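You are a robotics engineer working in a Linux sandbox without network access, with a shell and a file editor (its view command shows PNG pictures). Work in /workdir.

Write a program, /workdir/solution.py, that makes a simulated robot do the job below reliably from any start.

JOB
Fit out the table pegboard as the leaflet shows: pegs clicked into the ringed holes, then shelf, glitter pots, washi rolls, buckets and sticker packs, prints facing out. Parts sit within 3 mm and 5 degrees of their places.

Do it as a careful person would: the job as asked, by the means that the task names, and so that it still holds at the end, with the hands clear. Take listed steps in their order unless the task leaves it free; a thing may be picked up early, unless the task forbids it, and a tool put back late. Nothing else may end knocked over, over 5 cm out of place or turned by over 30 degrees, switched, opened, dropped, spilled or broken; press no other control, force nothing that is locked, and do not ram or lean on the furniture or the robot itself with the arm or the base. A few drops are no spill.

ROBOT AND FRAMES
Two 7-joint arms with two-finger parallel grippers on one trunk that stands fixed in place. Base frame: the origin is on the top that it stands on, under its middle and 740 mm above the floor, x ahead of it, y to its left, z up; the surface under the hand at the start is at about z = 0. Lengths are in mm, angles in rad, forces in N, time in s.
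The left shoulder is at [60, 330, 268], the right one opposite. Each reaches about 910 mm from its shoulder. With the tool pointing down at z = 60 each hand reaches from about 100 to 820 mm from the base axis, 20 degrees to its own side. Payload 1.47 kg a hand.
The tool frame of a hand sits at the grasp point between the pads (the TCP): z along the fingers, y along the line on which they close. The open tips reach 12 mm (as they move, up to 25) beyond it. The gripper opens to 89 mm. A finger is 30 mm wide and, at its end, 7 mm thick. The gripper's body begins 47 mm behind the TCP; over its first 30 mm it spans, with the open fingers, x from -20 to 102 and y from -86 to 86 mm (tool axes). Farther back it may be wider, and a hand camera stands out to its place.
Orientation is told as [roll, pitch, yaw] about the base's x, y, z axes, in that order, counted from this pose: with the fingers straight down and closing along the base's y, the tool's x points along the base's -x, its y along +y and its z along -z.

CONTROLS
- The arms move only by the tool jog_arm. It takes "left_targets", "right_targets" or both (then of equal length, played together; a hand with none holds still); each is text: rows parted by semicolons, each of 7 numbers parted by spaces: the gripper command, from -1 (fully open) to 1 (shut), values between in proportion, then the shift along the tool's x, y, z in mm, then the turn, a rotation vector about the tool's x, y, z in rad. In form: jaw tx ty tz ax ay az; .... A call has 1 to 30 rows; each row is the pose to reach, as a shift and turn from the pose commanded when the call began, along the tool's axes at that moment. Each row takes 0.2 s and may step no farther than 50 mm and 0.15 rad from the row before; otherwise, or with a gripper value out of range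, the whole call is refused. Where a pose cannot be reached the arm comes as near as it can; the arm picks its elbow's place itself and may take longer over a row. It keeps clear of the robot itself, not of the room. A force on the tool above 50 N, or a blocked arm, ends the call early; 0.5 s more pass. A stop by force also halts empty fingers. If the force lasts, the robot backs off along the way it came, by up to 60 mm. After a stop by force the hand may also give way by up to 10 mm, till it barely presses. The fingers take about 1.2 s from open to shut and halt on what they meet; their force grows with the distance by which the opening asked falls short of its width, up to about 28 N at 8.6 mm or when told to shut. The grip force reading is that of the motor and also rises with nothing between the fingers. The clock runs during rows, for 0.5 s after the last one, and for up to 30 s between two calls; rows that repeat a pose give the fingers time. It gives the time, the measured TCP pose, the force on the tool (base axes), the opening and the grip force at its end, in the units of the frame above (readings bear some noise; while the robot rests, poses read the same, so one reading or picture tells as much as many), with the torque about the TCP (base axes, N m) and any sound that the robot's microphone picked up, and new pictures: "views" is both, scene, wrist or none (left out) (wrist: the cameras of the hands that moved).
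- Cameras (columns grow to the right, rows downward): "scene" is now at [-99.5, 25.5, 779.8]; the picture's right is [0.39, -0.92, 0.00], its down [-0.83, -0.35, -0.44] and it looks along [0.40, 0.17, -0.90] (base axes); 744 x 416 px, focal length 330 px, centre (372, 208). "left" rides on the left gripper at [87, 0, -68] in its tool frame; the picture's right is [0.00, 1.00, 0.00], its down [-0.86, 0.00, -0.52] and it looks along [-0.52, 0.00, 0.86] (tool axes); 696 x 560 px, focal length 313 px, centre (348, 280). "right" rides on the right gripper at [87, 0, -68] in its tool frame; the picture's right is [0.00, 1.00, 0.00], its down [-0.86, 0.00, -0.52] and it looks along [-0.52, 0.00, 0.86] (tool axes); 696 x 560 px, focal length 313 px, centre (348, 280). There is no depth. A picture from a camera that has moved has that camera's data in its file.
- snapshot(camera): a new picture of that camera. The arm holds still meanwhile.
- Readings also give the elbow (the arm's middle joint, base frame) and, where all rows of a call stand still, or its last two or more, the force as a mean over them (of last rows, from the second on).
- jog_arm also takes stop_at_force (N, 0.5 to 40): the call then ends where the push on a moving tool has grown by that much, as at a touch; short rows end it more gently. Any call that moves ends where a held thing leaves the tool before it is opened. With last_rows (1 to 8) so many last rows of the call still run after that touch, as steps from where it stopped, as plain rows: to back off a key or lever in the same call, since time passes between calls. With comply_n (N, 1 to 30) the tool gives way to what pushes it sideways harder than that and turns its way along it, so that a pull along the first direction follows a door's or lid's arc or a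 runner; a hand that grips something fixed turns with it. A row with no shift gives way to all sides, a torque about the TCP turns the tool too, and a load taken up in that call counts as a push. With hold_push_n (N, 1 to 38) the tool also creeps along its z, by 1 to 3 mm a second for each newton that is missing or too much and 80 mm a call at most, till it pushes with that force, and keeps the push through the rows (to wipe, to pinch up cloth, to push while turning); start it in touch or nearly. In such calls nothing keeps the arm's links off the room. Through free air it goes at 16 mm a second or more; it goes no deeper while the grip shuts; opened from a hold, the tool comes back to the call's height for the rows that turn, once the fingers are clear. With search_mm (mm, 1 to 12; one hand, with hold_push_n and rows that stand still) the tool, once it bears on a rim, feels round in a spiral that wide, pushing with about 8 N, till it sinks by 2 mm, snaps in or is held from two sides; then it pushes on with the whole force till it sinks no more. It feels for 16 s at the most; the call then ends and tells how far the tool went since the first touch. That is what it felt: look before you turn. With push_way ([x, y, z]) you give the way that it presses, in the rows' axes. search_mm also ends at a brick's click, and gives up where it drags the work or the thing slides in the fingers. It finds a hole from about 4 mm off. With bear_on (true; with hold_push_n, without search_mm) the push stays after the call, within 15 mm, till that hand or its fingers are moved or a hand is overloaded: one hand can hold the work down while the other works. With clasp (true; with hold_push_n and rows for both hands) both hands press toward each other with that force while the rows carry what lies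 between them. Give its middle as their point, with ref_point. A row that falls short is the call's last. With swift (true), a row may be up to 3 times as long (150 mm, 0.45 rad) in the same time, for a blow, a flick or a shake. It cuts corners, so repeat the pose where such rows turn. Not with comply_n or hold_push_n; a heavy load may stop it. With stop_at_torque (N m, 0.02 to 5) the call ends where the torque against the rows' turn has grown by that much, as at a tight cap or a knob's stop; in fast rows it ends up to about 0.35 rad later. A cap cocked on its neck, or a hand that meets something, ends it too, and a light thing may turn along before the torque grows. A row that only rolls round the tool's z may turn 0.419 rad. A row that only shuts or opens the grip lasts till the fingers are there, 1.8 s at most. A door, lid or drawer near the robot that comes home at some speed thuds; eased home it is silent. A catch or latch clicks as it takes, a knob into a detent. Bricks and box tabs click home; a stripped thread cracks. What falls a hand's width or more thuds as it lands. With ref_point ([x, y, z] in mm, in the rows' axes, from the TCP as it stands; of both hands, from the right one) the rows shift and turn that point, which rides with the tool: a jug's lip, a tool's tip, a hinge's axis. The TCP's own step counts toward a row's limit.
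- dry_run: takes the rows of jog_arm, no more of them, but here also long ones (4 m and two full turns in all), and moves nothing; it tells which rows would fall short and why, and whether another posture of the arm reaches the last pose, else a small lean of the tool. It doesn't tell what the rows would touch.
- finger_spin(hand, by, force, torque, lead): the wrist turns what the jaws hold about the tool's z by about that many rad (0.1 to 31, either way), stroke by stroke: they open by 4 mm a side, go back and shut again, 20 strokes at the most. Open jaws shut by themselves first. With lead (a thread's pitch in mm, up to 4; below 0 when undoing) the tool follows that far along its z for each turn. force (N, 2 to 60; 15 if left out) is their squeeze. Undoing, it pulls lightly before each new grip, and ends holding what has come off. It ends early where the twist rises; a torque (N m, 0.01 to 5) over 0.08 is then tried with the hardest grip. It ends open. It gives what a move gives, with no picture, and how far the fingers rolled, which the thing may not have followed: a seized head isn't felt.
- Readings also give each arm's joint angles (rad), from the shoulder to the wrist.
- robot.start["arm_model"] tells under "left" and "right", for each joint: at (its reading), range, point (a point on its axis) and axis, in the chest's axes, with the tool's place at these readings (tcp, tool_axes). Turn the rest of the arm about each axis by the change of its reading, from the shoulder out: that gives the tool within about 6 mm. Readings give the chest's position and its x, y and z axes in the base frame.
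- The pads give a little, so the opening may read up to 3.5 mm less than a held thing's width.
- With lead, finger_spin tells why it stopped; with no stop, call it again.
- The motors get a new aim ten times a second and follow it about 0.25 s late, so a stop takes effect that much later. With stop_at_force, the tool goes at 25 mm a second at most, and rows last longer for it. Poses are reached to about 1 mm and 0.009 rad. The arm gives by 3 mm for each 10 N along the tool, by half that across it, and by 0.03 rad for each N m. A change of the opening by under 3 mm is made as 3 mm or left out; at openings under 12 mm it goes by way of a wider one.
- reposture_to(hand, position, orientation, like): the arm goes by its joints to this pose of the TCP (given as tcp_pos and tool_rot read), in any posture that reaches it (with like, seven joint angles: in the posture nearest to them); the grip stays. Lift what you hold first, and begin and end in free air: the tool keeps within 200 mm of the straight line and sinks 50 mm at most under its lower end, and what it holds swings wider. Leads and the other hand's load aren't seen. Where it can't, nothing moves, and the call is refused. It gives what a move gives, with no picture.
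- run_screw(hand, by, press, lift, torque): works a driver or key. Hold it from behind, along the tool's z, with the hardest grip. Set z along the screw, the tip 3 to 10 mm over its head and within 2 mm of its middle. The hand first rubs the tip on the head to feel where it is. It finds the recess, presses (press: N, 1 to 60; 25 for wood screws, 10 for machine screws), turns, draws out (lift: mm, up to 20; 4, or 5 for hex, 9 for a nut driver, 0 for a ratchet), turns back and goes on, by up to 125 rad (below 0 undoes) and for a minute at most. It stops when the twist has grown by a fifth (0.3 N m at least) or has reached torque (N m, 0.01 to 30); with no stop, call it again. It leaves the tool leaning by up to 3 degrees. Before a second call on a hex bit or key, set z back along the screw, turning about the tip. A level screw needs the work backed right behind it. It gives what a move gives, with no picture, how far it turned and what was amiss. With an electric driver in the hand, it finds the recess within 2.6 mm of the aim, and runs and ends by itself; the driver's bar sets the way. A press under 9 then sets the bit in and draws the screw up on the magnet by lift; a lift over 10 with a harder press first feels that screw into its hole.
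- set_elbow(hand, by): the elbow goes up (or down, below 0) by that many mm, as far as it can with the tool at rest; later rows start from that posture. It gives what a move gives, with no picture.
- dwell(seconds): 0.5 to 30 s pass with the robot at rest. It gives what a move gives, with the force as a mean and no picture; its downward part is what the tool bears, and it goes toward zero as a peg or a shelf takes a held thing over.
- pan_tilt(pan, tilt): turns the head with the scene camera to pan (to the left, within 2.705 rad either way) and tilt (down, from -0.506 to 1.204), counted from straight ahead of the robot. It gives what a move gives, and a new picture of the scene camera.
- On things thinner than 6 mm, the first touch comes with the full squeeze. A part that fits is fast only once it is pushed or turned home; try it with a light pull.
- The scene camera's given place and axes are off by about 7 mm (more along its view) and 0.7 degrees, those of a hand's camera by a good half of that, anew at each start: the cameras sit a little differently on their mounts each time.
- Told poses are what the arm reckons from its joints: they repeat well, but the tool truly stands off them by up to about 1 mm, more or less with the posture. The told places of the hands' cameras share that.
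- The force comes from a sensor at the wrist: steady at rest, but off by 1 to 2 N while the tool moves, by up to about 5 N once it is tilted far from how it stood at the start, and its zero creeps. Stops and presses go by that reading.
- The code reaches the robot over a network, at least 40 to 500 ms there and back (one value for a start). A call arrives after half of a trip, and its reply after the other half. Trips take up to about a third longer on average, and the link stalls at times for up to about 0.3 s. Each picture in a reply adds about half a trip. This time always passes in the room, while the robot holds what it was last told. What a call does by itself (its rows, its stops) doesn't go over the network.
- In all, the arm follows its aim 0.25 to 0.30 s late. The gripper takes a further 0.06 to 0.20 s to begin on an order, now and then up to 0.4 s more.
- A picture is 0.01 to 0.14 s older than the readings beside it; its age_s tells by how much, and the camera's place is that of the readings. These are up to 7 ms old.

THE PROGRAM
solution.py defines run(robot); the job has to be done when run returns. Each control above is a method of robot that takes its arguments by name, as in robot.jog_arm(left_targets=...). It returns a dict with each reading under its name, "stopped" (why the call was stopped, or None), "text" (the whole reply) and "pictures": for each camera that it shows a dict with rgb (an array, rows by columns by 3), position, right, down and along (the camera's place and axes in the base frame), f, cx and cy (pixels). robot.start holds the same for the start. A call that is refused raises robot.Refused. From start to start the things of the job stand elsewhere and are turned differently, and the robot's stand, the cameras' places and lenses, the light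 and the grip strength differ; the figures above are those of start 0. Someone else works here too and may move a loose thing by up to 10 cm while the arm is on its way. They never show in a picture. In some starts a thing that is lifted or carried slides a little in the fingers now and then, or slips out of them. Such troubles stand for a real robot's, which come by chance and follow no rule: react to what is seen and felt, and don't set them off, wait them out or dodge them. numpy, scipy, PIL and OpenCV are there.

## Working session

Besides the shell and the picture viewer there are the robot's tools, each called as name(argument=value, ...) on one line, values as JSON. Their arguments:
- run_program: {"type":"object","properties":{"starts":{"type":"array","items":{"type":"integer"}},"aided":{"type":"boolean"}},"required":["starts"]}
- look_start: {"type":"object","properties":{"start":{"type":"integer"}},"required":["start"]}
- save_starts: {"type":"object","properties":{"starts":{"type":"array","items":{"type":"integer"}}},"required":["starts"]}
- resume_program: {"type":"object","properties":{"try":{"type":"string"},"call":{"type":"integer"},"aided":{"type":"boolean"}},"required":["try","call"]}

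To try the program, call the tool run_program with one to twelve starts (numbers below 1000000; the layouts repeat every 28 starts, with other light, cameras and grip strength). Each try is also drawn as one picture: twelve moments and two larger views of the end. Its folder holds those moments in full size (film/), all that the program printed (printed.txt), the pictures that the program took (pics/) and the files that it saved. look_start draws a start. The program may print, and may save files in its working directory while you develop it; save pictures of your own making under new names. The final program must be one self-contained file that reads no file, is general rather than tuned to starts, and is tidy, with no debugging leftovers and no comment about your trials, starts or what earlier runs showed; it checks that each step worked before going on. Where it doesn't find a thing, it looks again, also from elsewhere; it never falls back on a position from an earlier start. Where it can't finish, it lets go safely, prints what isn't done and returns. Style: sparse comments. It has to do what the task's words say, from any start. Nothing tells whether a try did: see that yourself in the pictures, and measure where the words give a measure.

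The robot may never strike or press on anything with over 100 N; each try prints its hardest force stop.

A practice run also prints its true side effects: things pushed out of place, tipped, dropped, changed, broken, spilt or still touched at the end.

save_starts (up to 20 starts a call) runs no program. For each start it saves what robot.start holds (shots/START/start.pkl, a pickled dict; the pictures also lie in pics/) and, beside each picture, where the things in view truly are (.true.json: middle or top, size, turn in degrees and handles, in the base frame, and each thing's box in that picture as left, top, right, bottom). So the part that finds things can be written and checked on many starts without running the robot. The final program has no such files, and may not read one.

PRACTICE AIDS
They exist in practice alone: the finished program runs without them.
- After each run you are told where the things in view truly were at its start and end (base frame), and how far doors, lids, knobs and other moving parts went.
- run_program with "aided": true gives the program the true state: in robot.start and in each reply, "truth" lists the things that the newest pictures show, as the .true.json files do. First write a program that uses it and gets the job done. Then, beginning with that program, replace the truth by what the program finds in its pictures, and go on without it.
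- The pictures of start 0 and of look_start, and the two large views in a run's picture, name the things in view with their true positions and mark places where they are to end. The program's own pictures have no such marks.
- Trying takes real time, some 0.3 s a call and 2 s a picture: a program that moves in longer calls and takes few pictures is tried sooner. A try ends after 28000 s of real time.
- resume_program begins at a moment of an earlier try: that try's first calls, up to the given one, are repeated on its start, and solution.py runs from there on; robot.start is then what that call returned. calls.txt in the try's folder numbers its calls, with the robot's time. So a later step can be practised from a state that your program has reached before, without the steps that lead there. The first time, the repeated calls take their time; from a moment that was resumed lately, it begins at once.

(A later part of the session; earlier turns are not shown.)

View /workdir/tmp/m0.png

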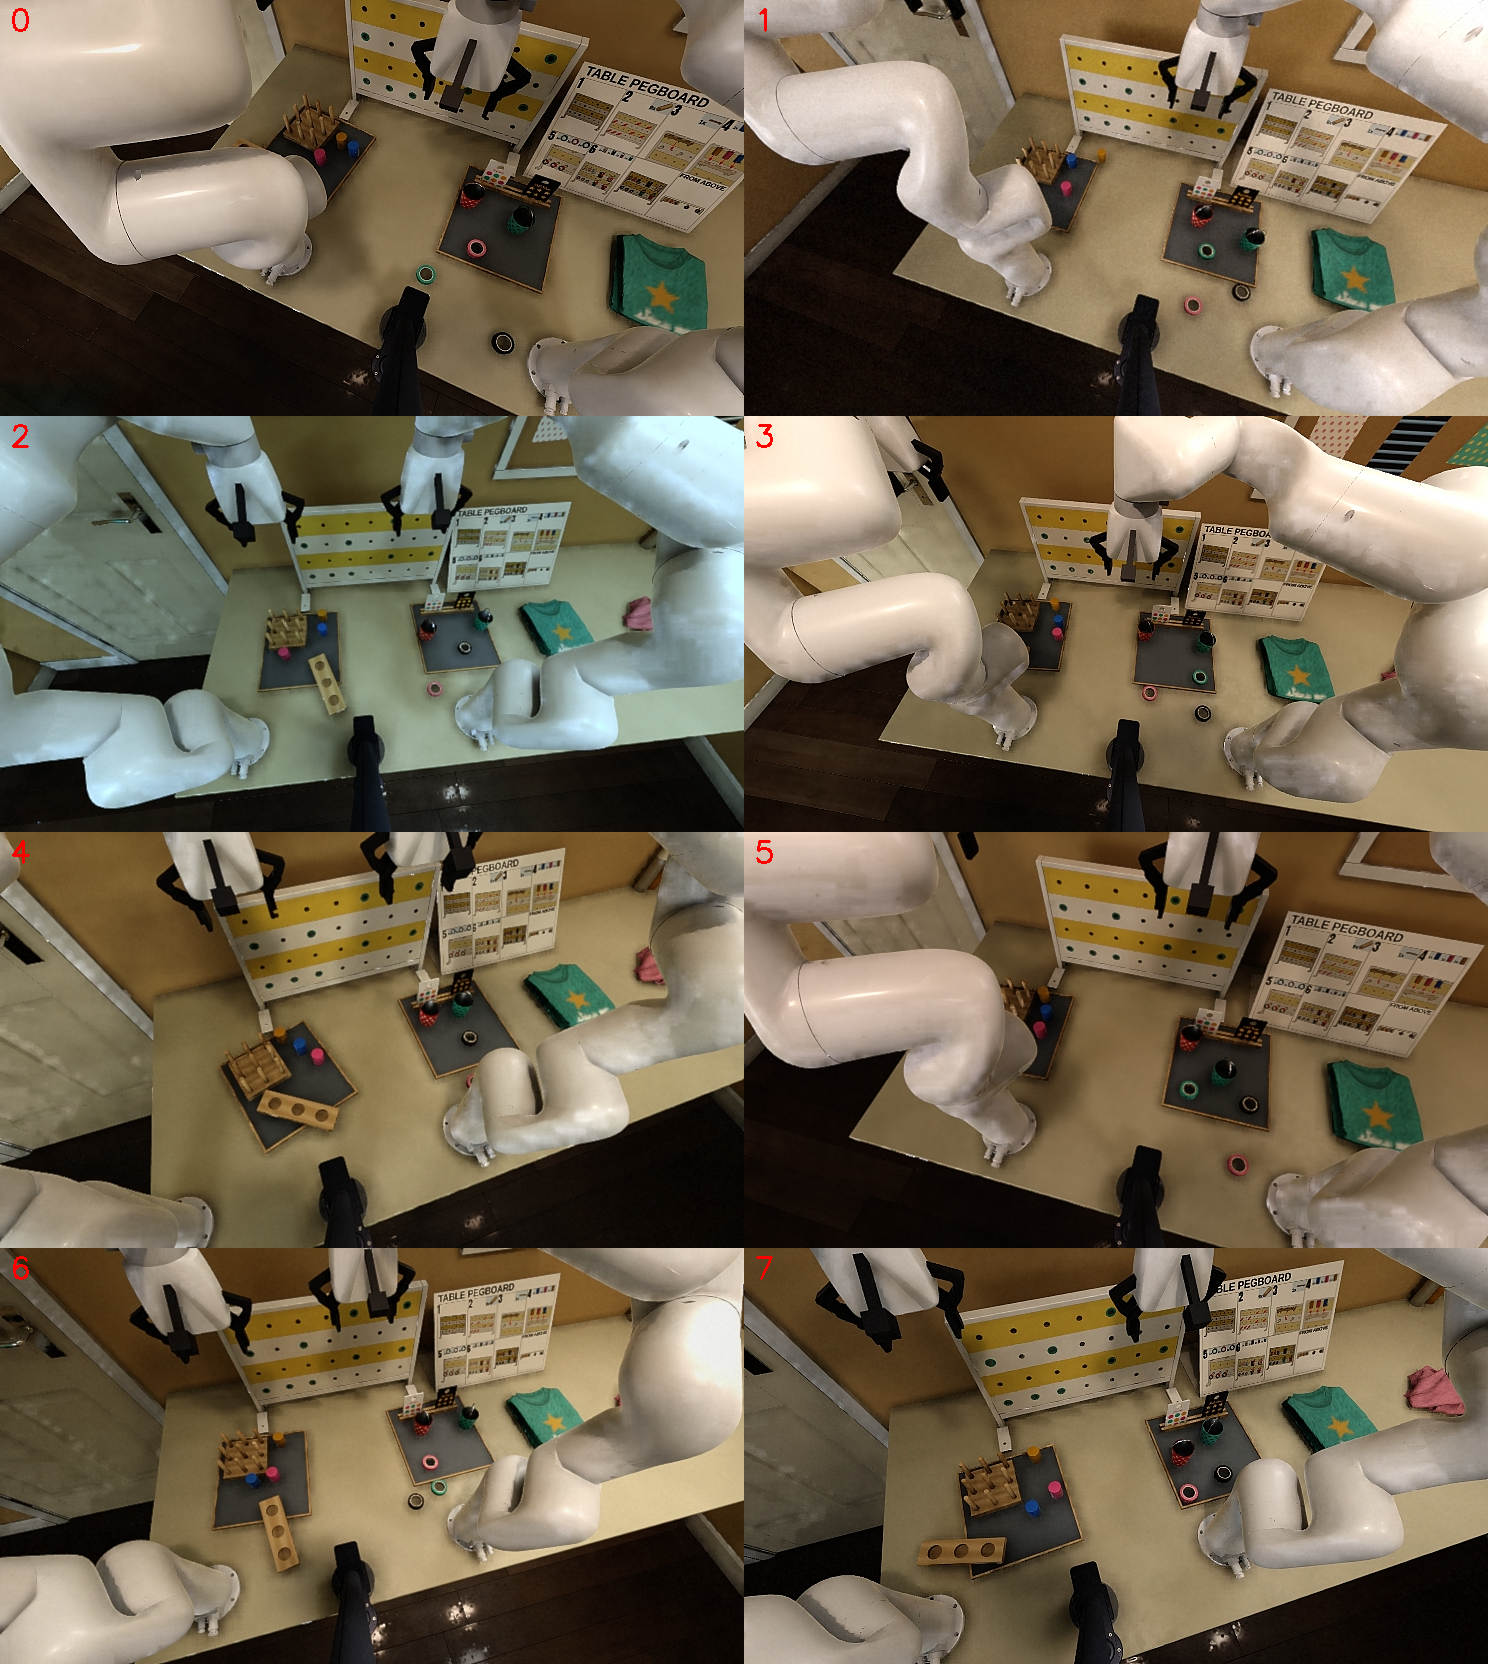

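View /workdir/tmp/m1.png

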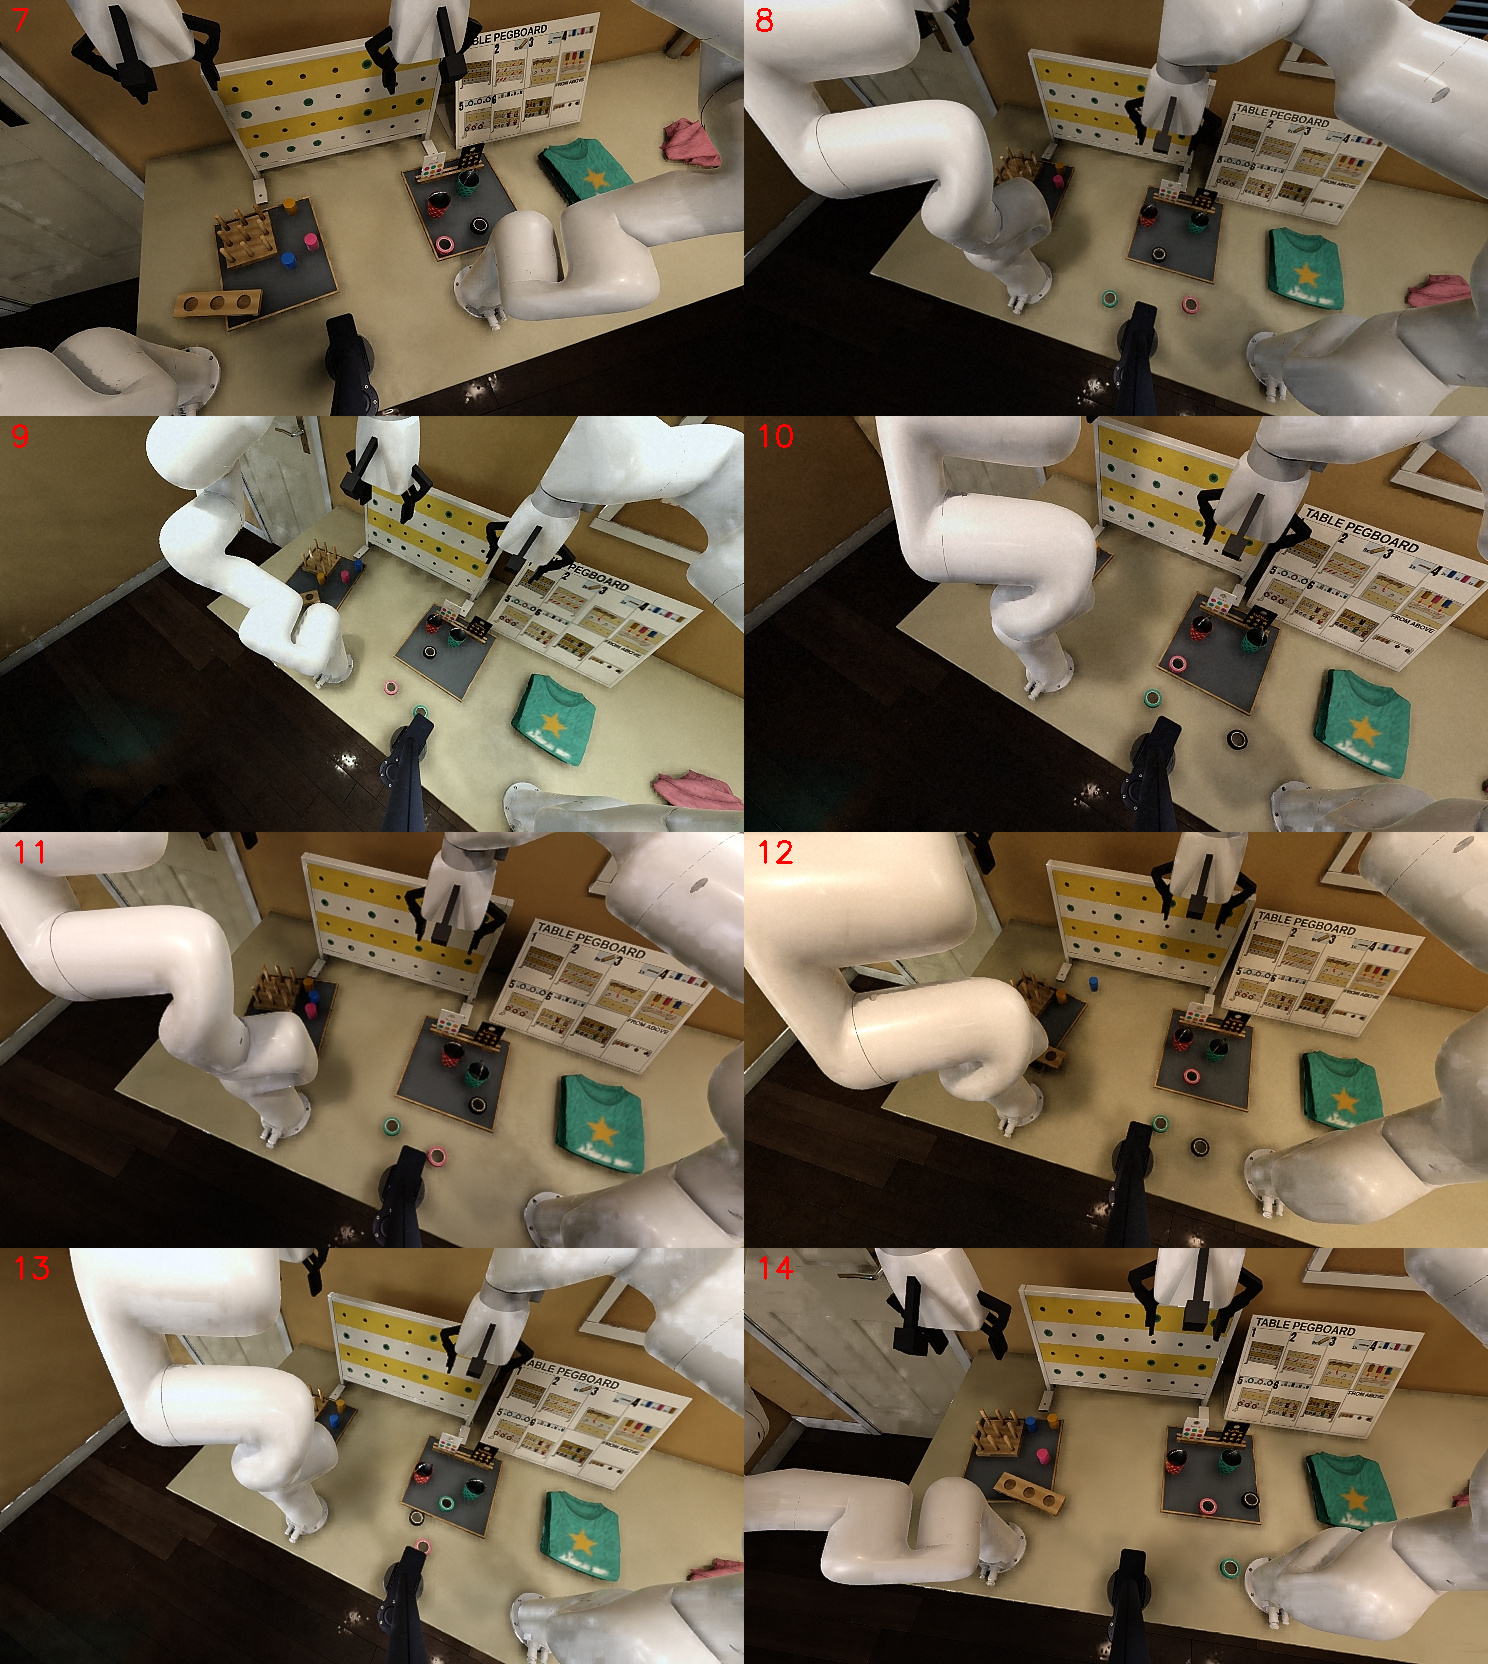

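View /workdir/tmp/m2.png

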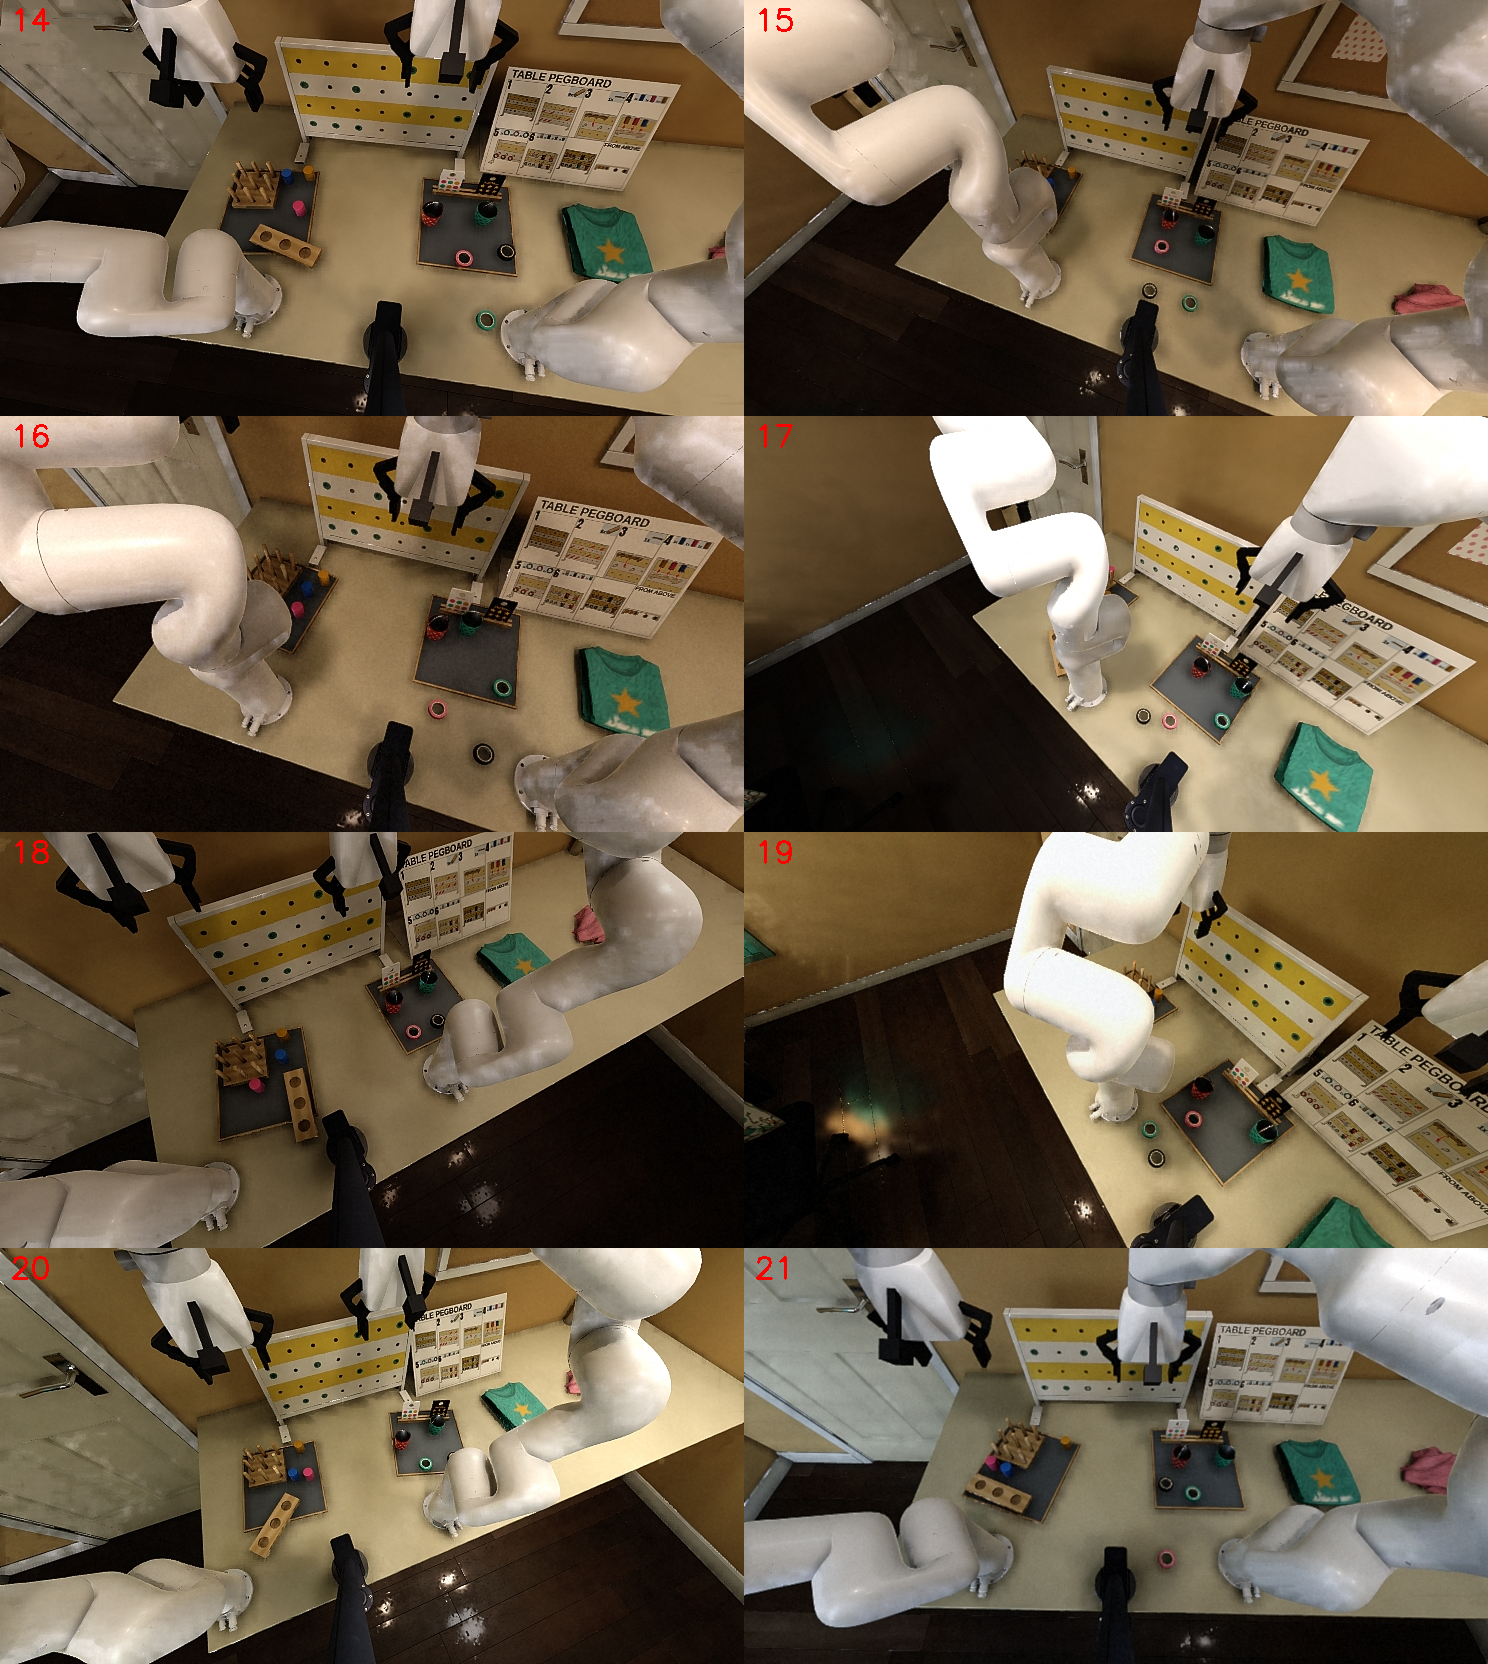

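View /workdir/tmp/m3.png

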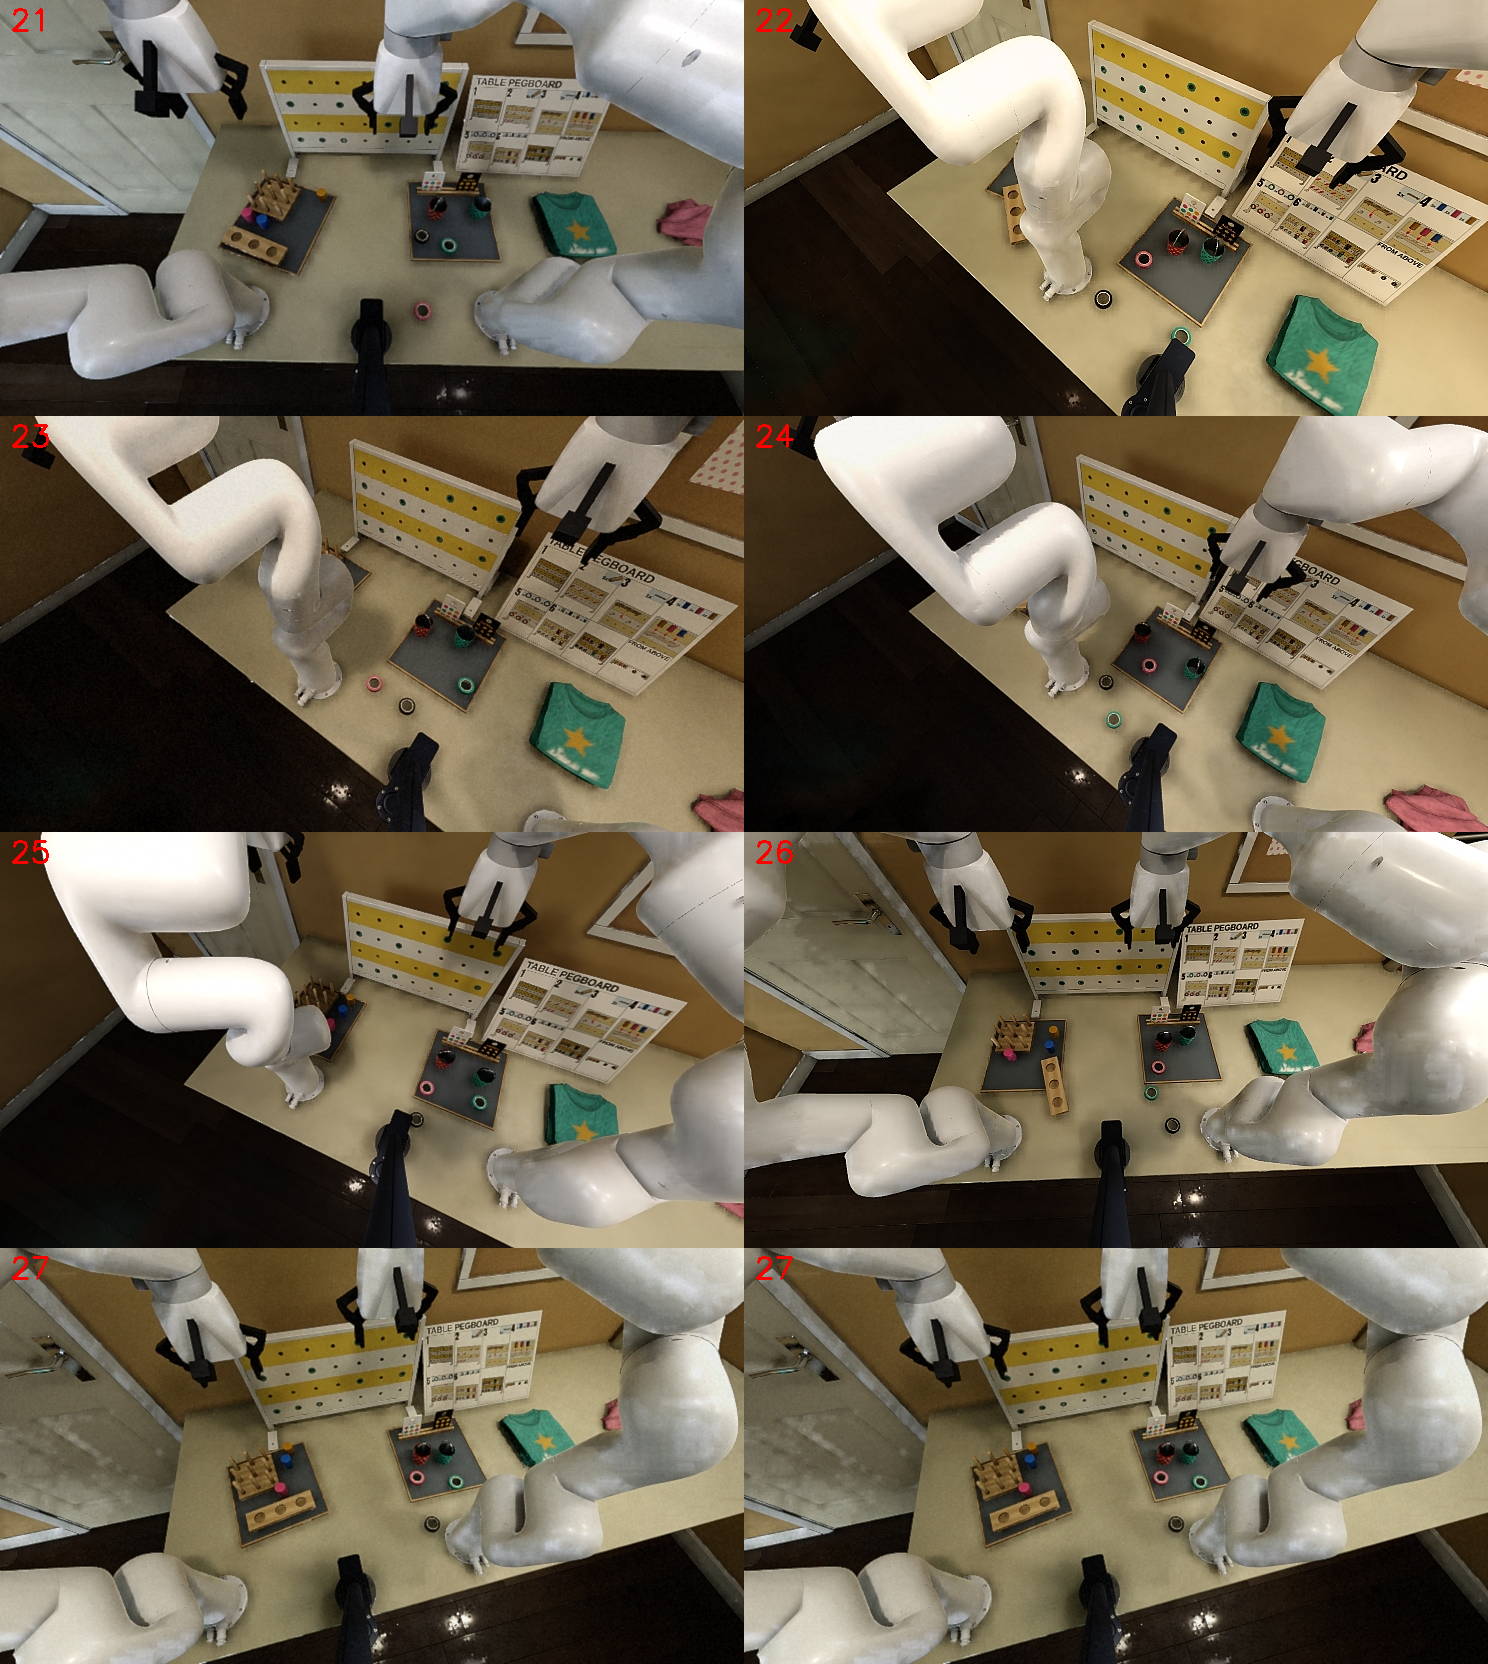

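```bash
cd /workdir; cat > tmp/g.py <<'E'
import pickle,numpy as np
d=pickle.load(open('shots/0/start.pkl','rb'))
def ray(p,u,v): return p['along']+p['right']*(u-p['cx'])/p['f']+p['down']*(v-p['cy'])/p['f']
def atz(p,u,v,z):
    r=ray(p,u,v); return p['position']+r*(z-p['position'][2])/r[2]
p=d['pictures']['scene']
for uv in [(530,178),(711,231),(345,115),(512,170),(295,46),(744,175),(400,330)]: print(uv,atz(p,*uv,0).round())
p=d['pictures']['right']
for uv in [(246,300),(537,292),(250,332),(527,332),(70,70),(290,70),(215,287)]: print(uv,atz(p,*uv,0).round())
E
python3 tmp/g.py; python3 -c "import scipy,cv2,numpy;print(scipy.__version__,cv2.__version__,numpy.__version__)"; pip list 2>/dev/null | head -30
```

```text
(530, 178) [ 506. -191.    0.]
(711, 231) [ 528. -645.    0.]
(345, 115) [511. 373.   0.]
(512, 170) [ 512. -139.    0.]
(295, 46) [723. 663.   0.]
(744, 175) [ 746. -734.    0.]
(400, 330) [-3. -1.  0.]
(246, 300) [ 547. -126.    0.]
(537, 292) [529. 383.   0.]
(250, 332) [ 620. -131.    0.]
(527, 332) [619. 393.   0.]
(70, 70) [ 208. -283.    0.]
(290, 70) [208. -16.   0.]
(215, 287) [ 519. -175.    0.]
1.16.1 4.12.0 2.3.5
```

```bash
cd /workdir; cat > tmp/base0.py <<'E'
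import numpy as np, pickle
from scipy.spatial.transform import Rotation as Rot
R0=np.diag([-1.,1,-1])
def rot(rpy): return Rot.from_euler('xyz',rpy).as_matrix()@R0
def rpy(R): return Rot.from_matrix(R@R0.T).as_euler('xyz')
class H:
    def __init__(s,robot):
        s.r=robot; s.last=robot.start; s.jaw={'left':-1,'right':-1}; s.n=0
    def pose(s,h): return np.array(s.last[h+'_tcp_pos']),rot(s.last[h+'_tool_rot'])
    def go(s,h,p,R=None,jaw=None,step=40,**kw):
        p0,Ra=s.pose(h); R=Ra if R is None else R
        if jaw is not None: s.jaw[h]=jaw
        d=Ra.T@(np.array(p,float)-p0); w=Rot.from_matrix(Ra.T@R).as_rotvec()
        n=int(max(1,np.ceil(np.linalg.norm(d)/step),np.ceil(np.linalg.norm(w)/.14)))
        rows=';'.join(' '.join('%.4f'%x for x in [s.jaw[h],*(d*i/n),*(w*i/n)]) for i in range(1,n+1))
        s.last=s.r.jog_arm(**{h+'_targets':rows},**kw)
        q,Rq=s.pose(h)
        print(h,'t',s.last['time'],'err',(q-p).round(1),Rot.from_matrix(Rq.T@R).magnitude().round(3),s.last['stopped'],s.last[h+'_joint angles'],s.last[h+'_contact_force'])
        return s.last
    def snap(s,c):
        r=s.r.snapshot(camera=c); return r
E
cat tmp/base0.py > solution.py; cat >> solution.py <<'E'
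def run(robot):
    import os,sys
    print(os.getcwd(),os.listdir('.'),[m for m in dir(robot) if not m.startswith('_')])
    h=H(robot)
    for y in (-290,-420,-550):
        h.go('right',[400,y,200],rot([0,-0.6,0]),views='wrist')
    print(h.last['text'])
    print(h.last.keys())
    for z in (120,230):
      for y in (-580,-470,-360,-260):
        h.go('right',[475+(z-120)*.3,y,z+20],rot([0,-0.7,0]),views='wrist')
    h.go('right',[350,-260,300],rot([0,0,0]))
    h.go('right',[330,-110,170],rot([0,0,0]),views='wrist')
    h.go('right',[300,-110,170],rot([0,-0.5,0]),views='wrist')
    h.go('right',[300,100,200],rot([0,-0.9,0]),views='wrist')
    h.go('right',[300,-200,350],rot([0,0,0]))
    h.go('left',[340,450,200],rot([0,0,0]),views='wrist')
    h.go('left',[260,500,150],rot([0,0.2,0]),views='wrist')
    print(robot.dry_run(left_targets='-1 0 0 -100 0 0 0; -1 0 900 -100 0 0 0')['text'])
E
```

```text
(no output)
```

run_program(starts=[0], aided=true)

```text
start 0: the program crashed; ended at 3 s after 1 calls; force stops 0; side effects: none; picture: runs/004_start0/film.png
truly, at the start (base frame, mm): pot shelf middle [266.0, 529.0, 15.0], turned -96.0 degrees; gold glitter pot middle [403.0, 341.0, 28.0], turned -8.0 degrees; pink glitter pot middle [329.0, 371.0, 28.0], turned 72.0 degrees; blue glitter pot middle [390.0, 299.0, 28.0], turned -10.0 degrees; black dotted washi roll middle [64.0, -211.0, 8.0], turned 40.0 degrees; pink dotted washi roll middle [248.0, -98.0, 14.0], turned 157.0 degrees; teal dotted washi roll middle [140.0, -7.0, 8.0], turned 154.0 degrees; teal mini bucket middle [349.0, -174.0, 54.0], turned 39.0 degrees; red mini bucket middle [370.0, -44.0, 54.0], turned 90.0 degrees; star sticker pack middle [445.0, -195.0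, 53.0], turned -90.0 degrees; dot sticker pack middle [445.0, -85.0, 53.0], turned -90.0 degrees; beech peg middle [377.0, 497.0, 49.0], turned 82.0 degrees; beech peg middle [371.0, 452.0, 49.0], turned 82.0 degrees; beech peg middle [365.0, 408.0, 49.0], turned 82.0 degrees; beech peg middle [421.0, 491.0, 49.0], turned 82.0 degrees; beech peg middle [416.0, 446.0, 49.0], turned 82.0 degrees
truly, at the end (base frame, mm): pot shelf middle [266.0, 529.0, 15.0], turned -96.0 degrees; gold glitter pot middle [403.0, 341.0, 28.0], turned -8.0 degrees; pink glitter pot middle [329.0, 371.0, 28.0], turned 72.0 degrees; blue glitter pot middle [390.0, 299.0, 28.0], turned -10.0 degrees; black dotted washi roll middle [64.0, -211.0, 8.0], turned 40.0 degrees; pink dotted washi roll middle [248.0, -98.0, 14.0], turned 157.0 degrees; teal dotted washi roll middle [140.0, -7.0, 8.0], turned 154.0 degrees; teal mini bucket middle [349.0, -174.0, 54.0], turned 39.0 degrees; red mini bucket middle [370.0, -44.0, 54.0], turned 90.0 degrees; star sticker pack middle [445.0, -195.0, 53.0], turned -90.0 degrees; dot sticker pack middle [445.0, -85.0, 53.0], turned -90.0 degrees; beech peg middle [377.0, 497.0, 49.0], turned 82.0 degrees; beech peg middle [371.0, 452.0, 49.0], turned 82.0 degrees; beech peg middle [365.0, 408.0, 49.0], turned 82.0 degrees; beech peg middle [421.0, 491.0, 49.0], turned 82.0 degrees; beech peg middle [416.0, 446.0, 49.0], turned 82.0 degrees
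/workdir/runs/004_start0 ['.link', 'solution.py', 'printed.txt', 'pics'] ['Refused', 'start']
Traceback (most recent call last):
  File "solution.py", line 27, in run
    h.go('right',[400,y,200],rot([0,-0.6,0]),views='wrist')
    ~~~~^^^^^^^^^^^^^^^^^^^^^^^^^^^^^^^^^^^^^^^^^^^^^^^^^^^
  File "solution.py", line 18, in go
    print(h,'t',s.last['time'],'err',(q-p).round(1),Rot.from_matrix(Rq.T@R).magnitude().round(3),s.last['stopped'],s.last[h+'_joint angles'],s.last[h+'_contact_force'])
                                                    ^^^^^^^^^^^^^^^^^^^^^^^^^^^^^^^^^^^^^^^^^
AttributeError: 'float' object has no attribute 'round'
```

```bash
cd /workdir; sed -i 's/Rot.from_matrix(Rq.T@R).magnitude().round(3)/round(Rot.from_matrix(Rq.T@R).magnitude(),3)/' tmp/base0.py solution.py
```

```text
(no output)
```

run_program(starts=[0], aided=true)

```text
start 0: the program ran to its end; ended at 37 s after 19 calls; force stops 0; side effects: none; picture: runs/005_start0/film.png
truly, at the start (base frame, mm): pot shelf middle [266.0, 529.0, 15.0], turned -96.0 degrees; gold glitter pot middle [403.0, 341.0, 28.0], turned -8.0 degrees; pink glitter pot middle [329.0, 371.0, 28.0], turned 72.0 degrees; blue glitter pot middle [390.0, 299.0, 28.0], turned -10.0 degrees; black dotted washi roll middle [64.0, -211.0, 8.0], turned 40.0 degrees; pink dotted washi roll middle [248.0, -98.0, 14.0], turned 157.0 degrees; teal dotted washi roll middle [140.0, -7.0, 8.0], turned 154.0 degrees; teal mini bucket middle [349.0, -174.0, 54.0], turned 39.0 degrees; red mini bucket middle [370.0, -44.0, 54.0], turned 90.0 degrees; star sticker pack middle [445.0, -195.0, 53.0], turned -90.0 degrees; dot sticker pack middle [445.0, -85.0, 53.0], turned -90.0 degrees; beech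 peg middle [377.0, 497.0, 49.0], turned 82.0 degrees; beech peg middle [371.0, 452.0, 49.0], turned 82.0 degrees; beech peg middle [365.0, 408.0, 49.0], turned 82.0 degrees; beech peg middle [421.0, 491.0, 49.0], turned 82.0 degrees; beech peg middle [416.0, 446.0, 49.0], turned 82.0 degrees
truly, at the end (base frame, mm): pot shelf middle [266.0, 529.0, 15.0], turned -96.0 degrees; gold glitter pot middle [403.0, 341.0, 28.0], turned -8.0 degrees; pink glitter pot middle [329.0, 371.0, 28.0], turned 72.0 degrees; blue glitter pot middle [390.0, 299.0, 28.0], turned -10.0 degrees; black dotted washi roll middle [64.0, -211.0, 8.0], turned 40.0 degrees; pink dotted washi roll middle [248.0, -98.0, 14.0], turned 157.0 degrees; teal dotted washi roll middle [140.0, -7.0, 8.0], turned 154.0 degrees; teal mini bucket middle [349.0, -174.0, 54.0], turned 39.0 degrees; red mini bucket middle [370.0, -44.0, 54.0], turned 90.0 degrees; star sticker pack middle [445.0, -195.0, 53.0], turned -90.0 degrees; dot sticker pack middle [445.0, -85.0, 53.0], turned -90.0 degrees; beech peg middle [377.0, 497.0, 49.0], turned 82.0 degrees; beech peg middle [371.0, 452.0, 49.0], turned 82.0 degrees; beech peg middle [365.0, 408.0, 49.0], turned 82.0 degrees; beech peg middle [421.0, 491.0, 49.0], turned 82.0 degrees; beech peg middle [416.0, 446.0, 49.0], turned 82.0 degrees
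allow a turn about the tool's z of: [6.283, 0.0]
chest position: [0.1, -0.1, 268.0]
chest axes: [[1.0, 0.0, 0.0], [0.0, 1.0, 0.0], [0.0, 0.0, 1.0]]
head pan, tilt: [0.4, 1.115]
dict_keys(['stopped', 'text', 'time', 'left_tcp_pos', 'left_tool_rot', 'left_contact_force', 'left_wrist_torque', 'left_opening', 'left_grasp_force', 'left_joint angles', 'left_elbow', 'right_tcp_pos', 'right_tool_rot', 'right_contact_force', 'right_wrist_torque', 'right_opening', 'right_grasp_force', 'right_joint angles', 'right_elbow', "right joints allow a turn about the tool's z of", 'chest position', 'chest axes', 'head pan, tilt', 'truth', 'pictures'])
right t 7.7 err [1.  0.  0.2] 0.006 None [0.871, -1.14, -1.63, 2.463, -1.504, 0.515, -2.894] [-1.8, 0.6, 0.0]
right t 9.2 err [-0.4  0.6  0.2] 0.004 None [0.908, -1.058, -1.529, 2.651, -1.763, 0.524, -2.431] [-1.9, 0.5, -0.1]
right t 11.4 err [ 0.9 -1.3  0. ] 0.005 None [1.098, -1.023, -1.403, 2.751, -1.901, 0.67, -2.012] [-2.0, 0.5, 0.0]
right t 12.8 err [-0.1  0.3  0. ] 0.007 None [1.422, -0.939, -1.316, 2.747, -1.899, 0.84, -1.662] [-2.0, 0.7, -0.2]
right t 15.6 err [ 2.8 -0.1 -1.1] 0.011 None [0.955, -1.223, -1.325, 2.311, -1.276, 0.822, -2.939] [-2.2, 0.9, -0.4]
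right t 17.3 err [ 0.5 -0.2 -0.2] 0.002 None [0.965, -1.133, -1.211, 2.505, -1.367, 0.782, -2.615] [-2.0, 0.3, -0.1]
right t 18.7 err [-0.3  0.2 -0.1] 0.003 None [1.082, -0.998, -1.084, 2.592, -1.414, 0.775, -2.271] [-1.7, 0.8, 0.2]
right t 20.2 err [-0.7  0.3  0.2] 0.002 None [1.265, -0.81, -0.99, 2.574, -1.4, 0.777, -1.979] [-1.9, 0.4, 0.0]
right t 22.2 err [-0.2 -1.   0.2] 0.008 None [1.316, -0.935, -0.703, 2.351, -0.552, 1.587, -2.311] [-0.4, 0.3, 0.2]
right t 24.9 err [-0.3  0.7 -0.1] 0.004 None [1.627, -0.539, -0.89, 2.534, -0.483, 1.019, -2.059] [0.0, -0.1, 0.0]
right t 26.6 err [0.3 0.3 0.5] 0.005 None [1.379, -0.688, -0.435, 2.845, -0.949, 0.89, -1.532] [-1.3, 0.2, -0.5]
right t 29.4 err [ 0.1 -1.5  0.5] 0.003 None [1.506, 0.042, -0.131, 2.271, -1.134, 1.004, -1.023] [-2.7, 0.6, 0.1]
right t 32.8 err [-0.4  1.9  0.3] 0.005 None [1.45, -0.894, -0.552, 2.255, -0.419, 1.688, -2.115] [0.0, 0.1, -0.2]
left t 35.4 err [ 0.3 -0.5  0.7] 0.003 None [-0.927, -0.618, 0.473, 2.616, 0.3, 1.11, 2.475] [0.2, -0.1, 0.1]
left t 36.8 err [-0.2  0.7 -0.6] 0.005 None [-1.054, -0.545, 0.429, 2.721, 0.103, 1.077, 2.389] [0.1, 0.0, 0.2]
left hand would fall short: row 2 (row 2: the arm is stretched; short by 442.0 mm and 0.0 rad; no clear posture reaches the last pose from here)
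```

```bash
cd /workdir; ls runs/*/ runs/005*/pics
```

```text
runs/002_start1/:
pics

runs/004_start0/:
calls.txt
film
film.png
pics
printed.txt
solution.py

runs/005_start0/:
calls.txt
film
film.png
pics
printed.txt
solution.py

runs/005_start0/pics:
000_left.json
000_left.png
000_right.json
000_right.png
000_scene.json
000_scene.png
001_right.json
001_right.png
002_right.json
002_right.png
003_right.json
003_right.png
005_right.json
005_right.png
006_right.json
006_right.png
007_right.json
007_right.png
009_right.json
009_right.png
010_right.json
010_right.png
011_right.json
011_right.png
013_right.json
013_right.png
014_right.json
014_right.png
016_right.json
016_right.png
018_right.json
018_right.png
019_right.json
019_right.png
022_left.json
022_left.png
023_left.json
023_left.png
```

```bash
cd /workdir; cat runs/005_start0/calls.txt | cut -c1-200| head -8; head -32 runs/005_start0/printed.txt | cut -c1-250; cat > tmp/mo.py <<'E'
import sys,numpy as np
from PIL import Image,ImageDraw
# usage: mo.py out cols scale rot180 files...
out,cols,sc,flip=sys.argv[1],int(sys.argv[2]),float(sys.argv[3]),int(sys.argv[4]); fs=sys.argv[5:]
ims=[]
for f in fs:
    im=Image.open(f).convert('RGB')
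    if flip: im=im.rotate(180)
    im=im.resize((int(im.width*sc),int(im.height*sc)),Image.LANCZOS)
    ImageDraw.Draw(im).text((4,4),f.split('/')[-1][:-4],fill=(255,0,255)); ims.append(im)
w=max(i.width for i in ims);h=max(i.height for i in ims)
M=Image.new('RGB',(w*cols,h*((len(ims)+cols-1)//cols)))
for k,i in enumerate(ims): M.paste(i,(w*(k%cols),h*(k//cols)))
M.save(out)
E
P=runs/005_start0/pics; python3 tmp/mo.py tmp/a.png 2 1 1 $P/002_right.png $P/005_right.png $P/007_right.png $P/009_right.png
```

```text
1 2.9 s jog_arm
2 4.5 s jog_arm
3 6.3 s jog_arm
4 7.7 s jog_arm
5 9.2 s jog_arm
6 11.4 s jog_arm
7 12.8 s jog_arm
8 15.6 s jog_arm
/workdir/runs/005_start0 ['.link', 'solution.py', 'printed.txt', 'pics'] ['Refused', 'start']
right t 2.9 err [1.  0.1 0.4] 0.004 None [0.384, -0.836, -0.36, 2.991, -0.749, 0.438, -2.478] [-1.5, 0.6, 0.0]
right t 4.5 err [-0.1 -0.4  0.5] 0.006 None [0.358, -0.991, -0.874, 2.925, -0.976, 0.552, -2.838] [-1.5, 0.3, 0.2]
right t 6.3 err [-0.8 -0.2 -0.5] 0.006 None [0.515, -1.213, -1.244, 2.662, -1.162, 0.799, -3.061] [-1.5, 0.7, -0.1]
time: 6.3
left_tcp_pos: [255.6, 385.9, 515.4]
left_tool_rot: [0.0, -0.002, 0.0]
left_contact_force: [0.1, 0.0, 0.1]
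left_wrist_torque: [0.0, 0.01, 0.0]
left_opening: 88.9
left_grasp_force: 0.0
left_joint angles: [-0.915, -0.71, 0.248, 1.73, 0.188, 2.098, 2.513]
left_elbow: [-23.0, 201.0, 523.1]
right_tcp_pos: [399.2, -550.2, 199.5]
right_tool_rot: [0.005, -0.598, -0.007]
right_contact_force: [-1.5, 0.7, -0.1]
right_wrist_torque: [-0.09, -0.17, -0.05]
right_opening: 88.9
right_grasp_force: 0.0
right_joint angles: [0.515, -1.213, -1.244, 2.662, -1.162, 0.799, -3.061]
right_elbow: [-148.9, -505.8, 387.0]
right joints allow a turn about the tool's z of: [6.283, 0.0]
chest position: [0.1, -0.1, 268.0]
chest axes: [[1.0, 0.0, 0.0], [0.0, 1.0, 0.0], [0.0, 0.0, 1.0]]
head pan, tilt: [0.4, 1.115]
dict_keys(['stopped', 'text', 'time', 'left_tcp_pos', 'left_tool_rot', 'left_contact_force', 'left_wrist_torque', 'left_opening', 'left_grasp_force', 'left_joint angles', 'left_elbow', 'right_tcp_pos', 'right_tool_rot', 'right_contact_force', 'right_
right t 7.7 err [1.  0.  0.2] 0.006 None [0.871, -1.14, -1.63, 2.463, -1.504, 0.515, -2.894] [-1.8, 0.6, 0.0]
right t 9.2 err [-0.4  0.6  0.2] 0.004 None [0.908, -1.058, -1.529, 2.651, -1.763, 0.524, -2.431] [-1.9, 0.5, -0.1]
right t 11.4 err [ 0.9 -1.3  0. ] 0.005 None [1.098, -1.023, -1.403, 2.751, -1.901, 0.67, -2.012] [-2.0, 0.5, 0.0]
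right t 12.8 err [-0.1  0.3  0. ] 0.007 None [1.422, -0.939, -1.316, 2.747, -1.899, 0.84, -1.662] [-2.0, 0.7, -0.2]
right t 15.6 err [ 2.8 -0.1 -1.1] 0.011 None [0.955, -1.223, -1.325, 2.311, -1.276, 0.822, -2.939] [-2.2, 0.9, -0.4]
right t 17.3 err [ 0.5 -0.2 -0.2] 0.002 None [0.965, -1.133, -1.211, 2.505, -1.367, 0.782, -2.615] [-2.0, 0.3, -0.1]
```

View /workdir/tmp/a.png

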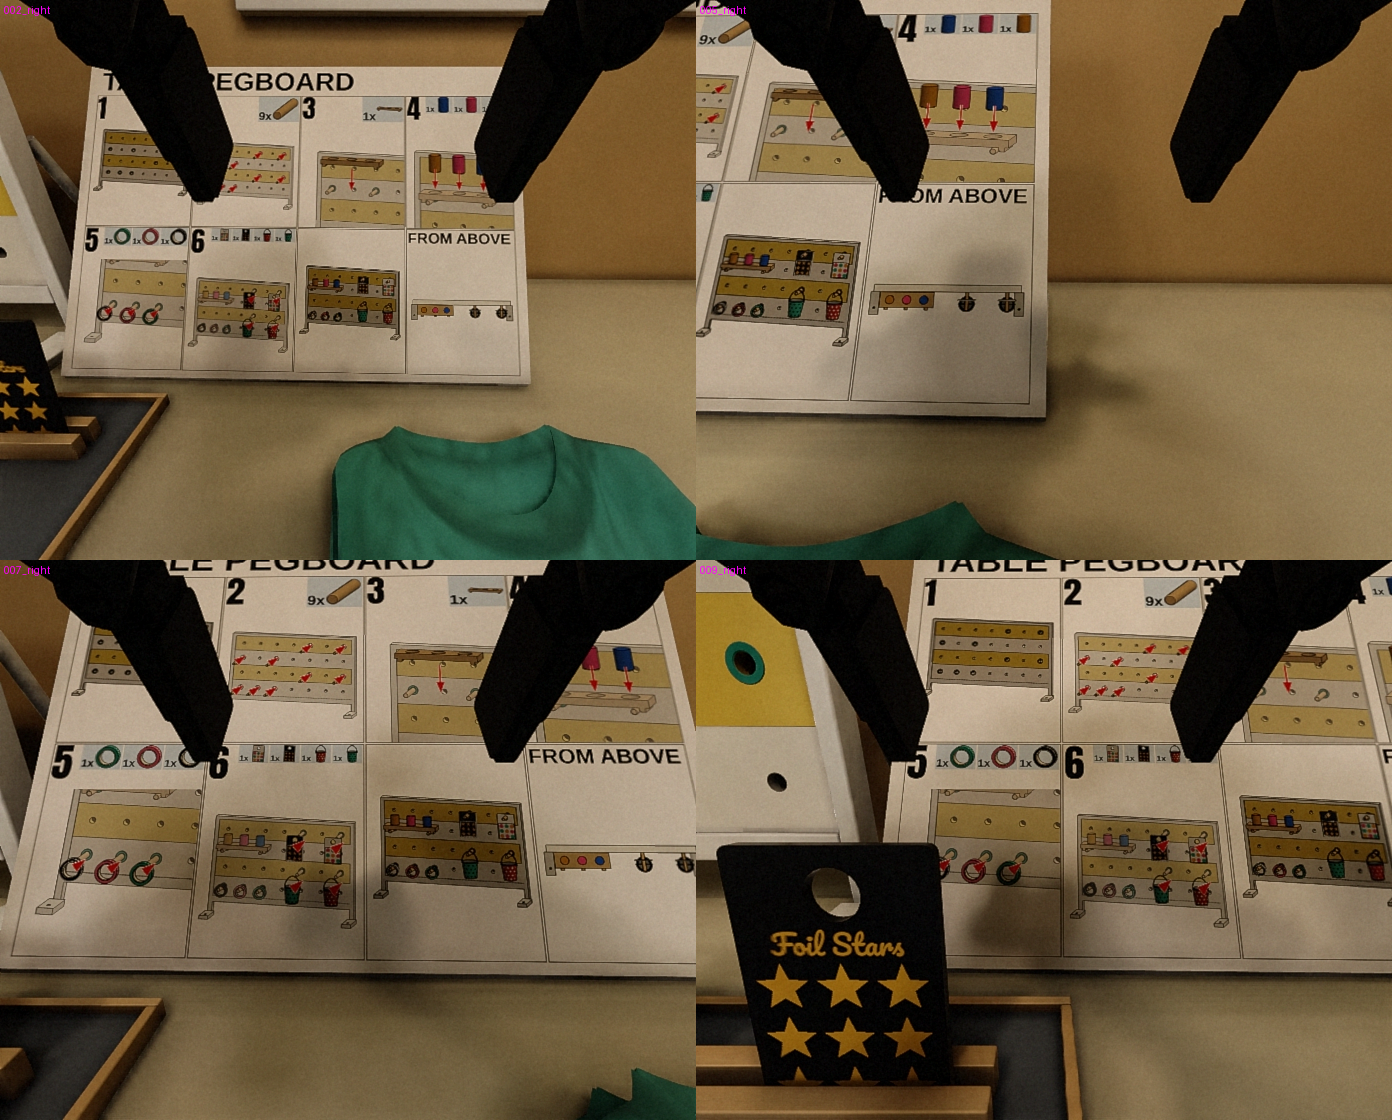

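```bash
cd /workdir; P=runs/005_start0/pics; python3 - <<'E'
from PIL import Image
P='runs/005_start0/pics/'
a=Image.open(P+'005_right.png').rotate(180); b=Image.open(P+'007_right.png').rotate(180)
M=Image.new('RGB',(1440,1100))
M.paste(a.crop((0,210,360,360)).resize((1440,600),Image.LANCZOS),(0,0))
M.paste(a.crop((60,70,340,195)).resize((1120,500),Image.LANCZOS),(0,600))
M.save('tmp/a.png')
E
python3 tmp/mo.py tmp/b.png 2 1 1 $P/016_right.png $P/019_right.png $P/022_left.png $P/023_left.png
```

```text
(no output)
```

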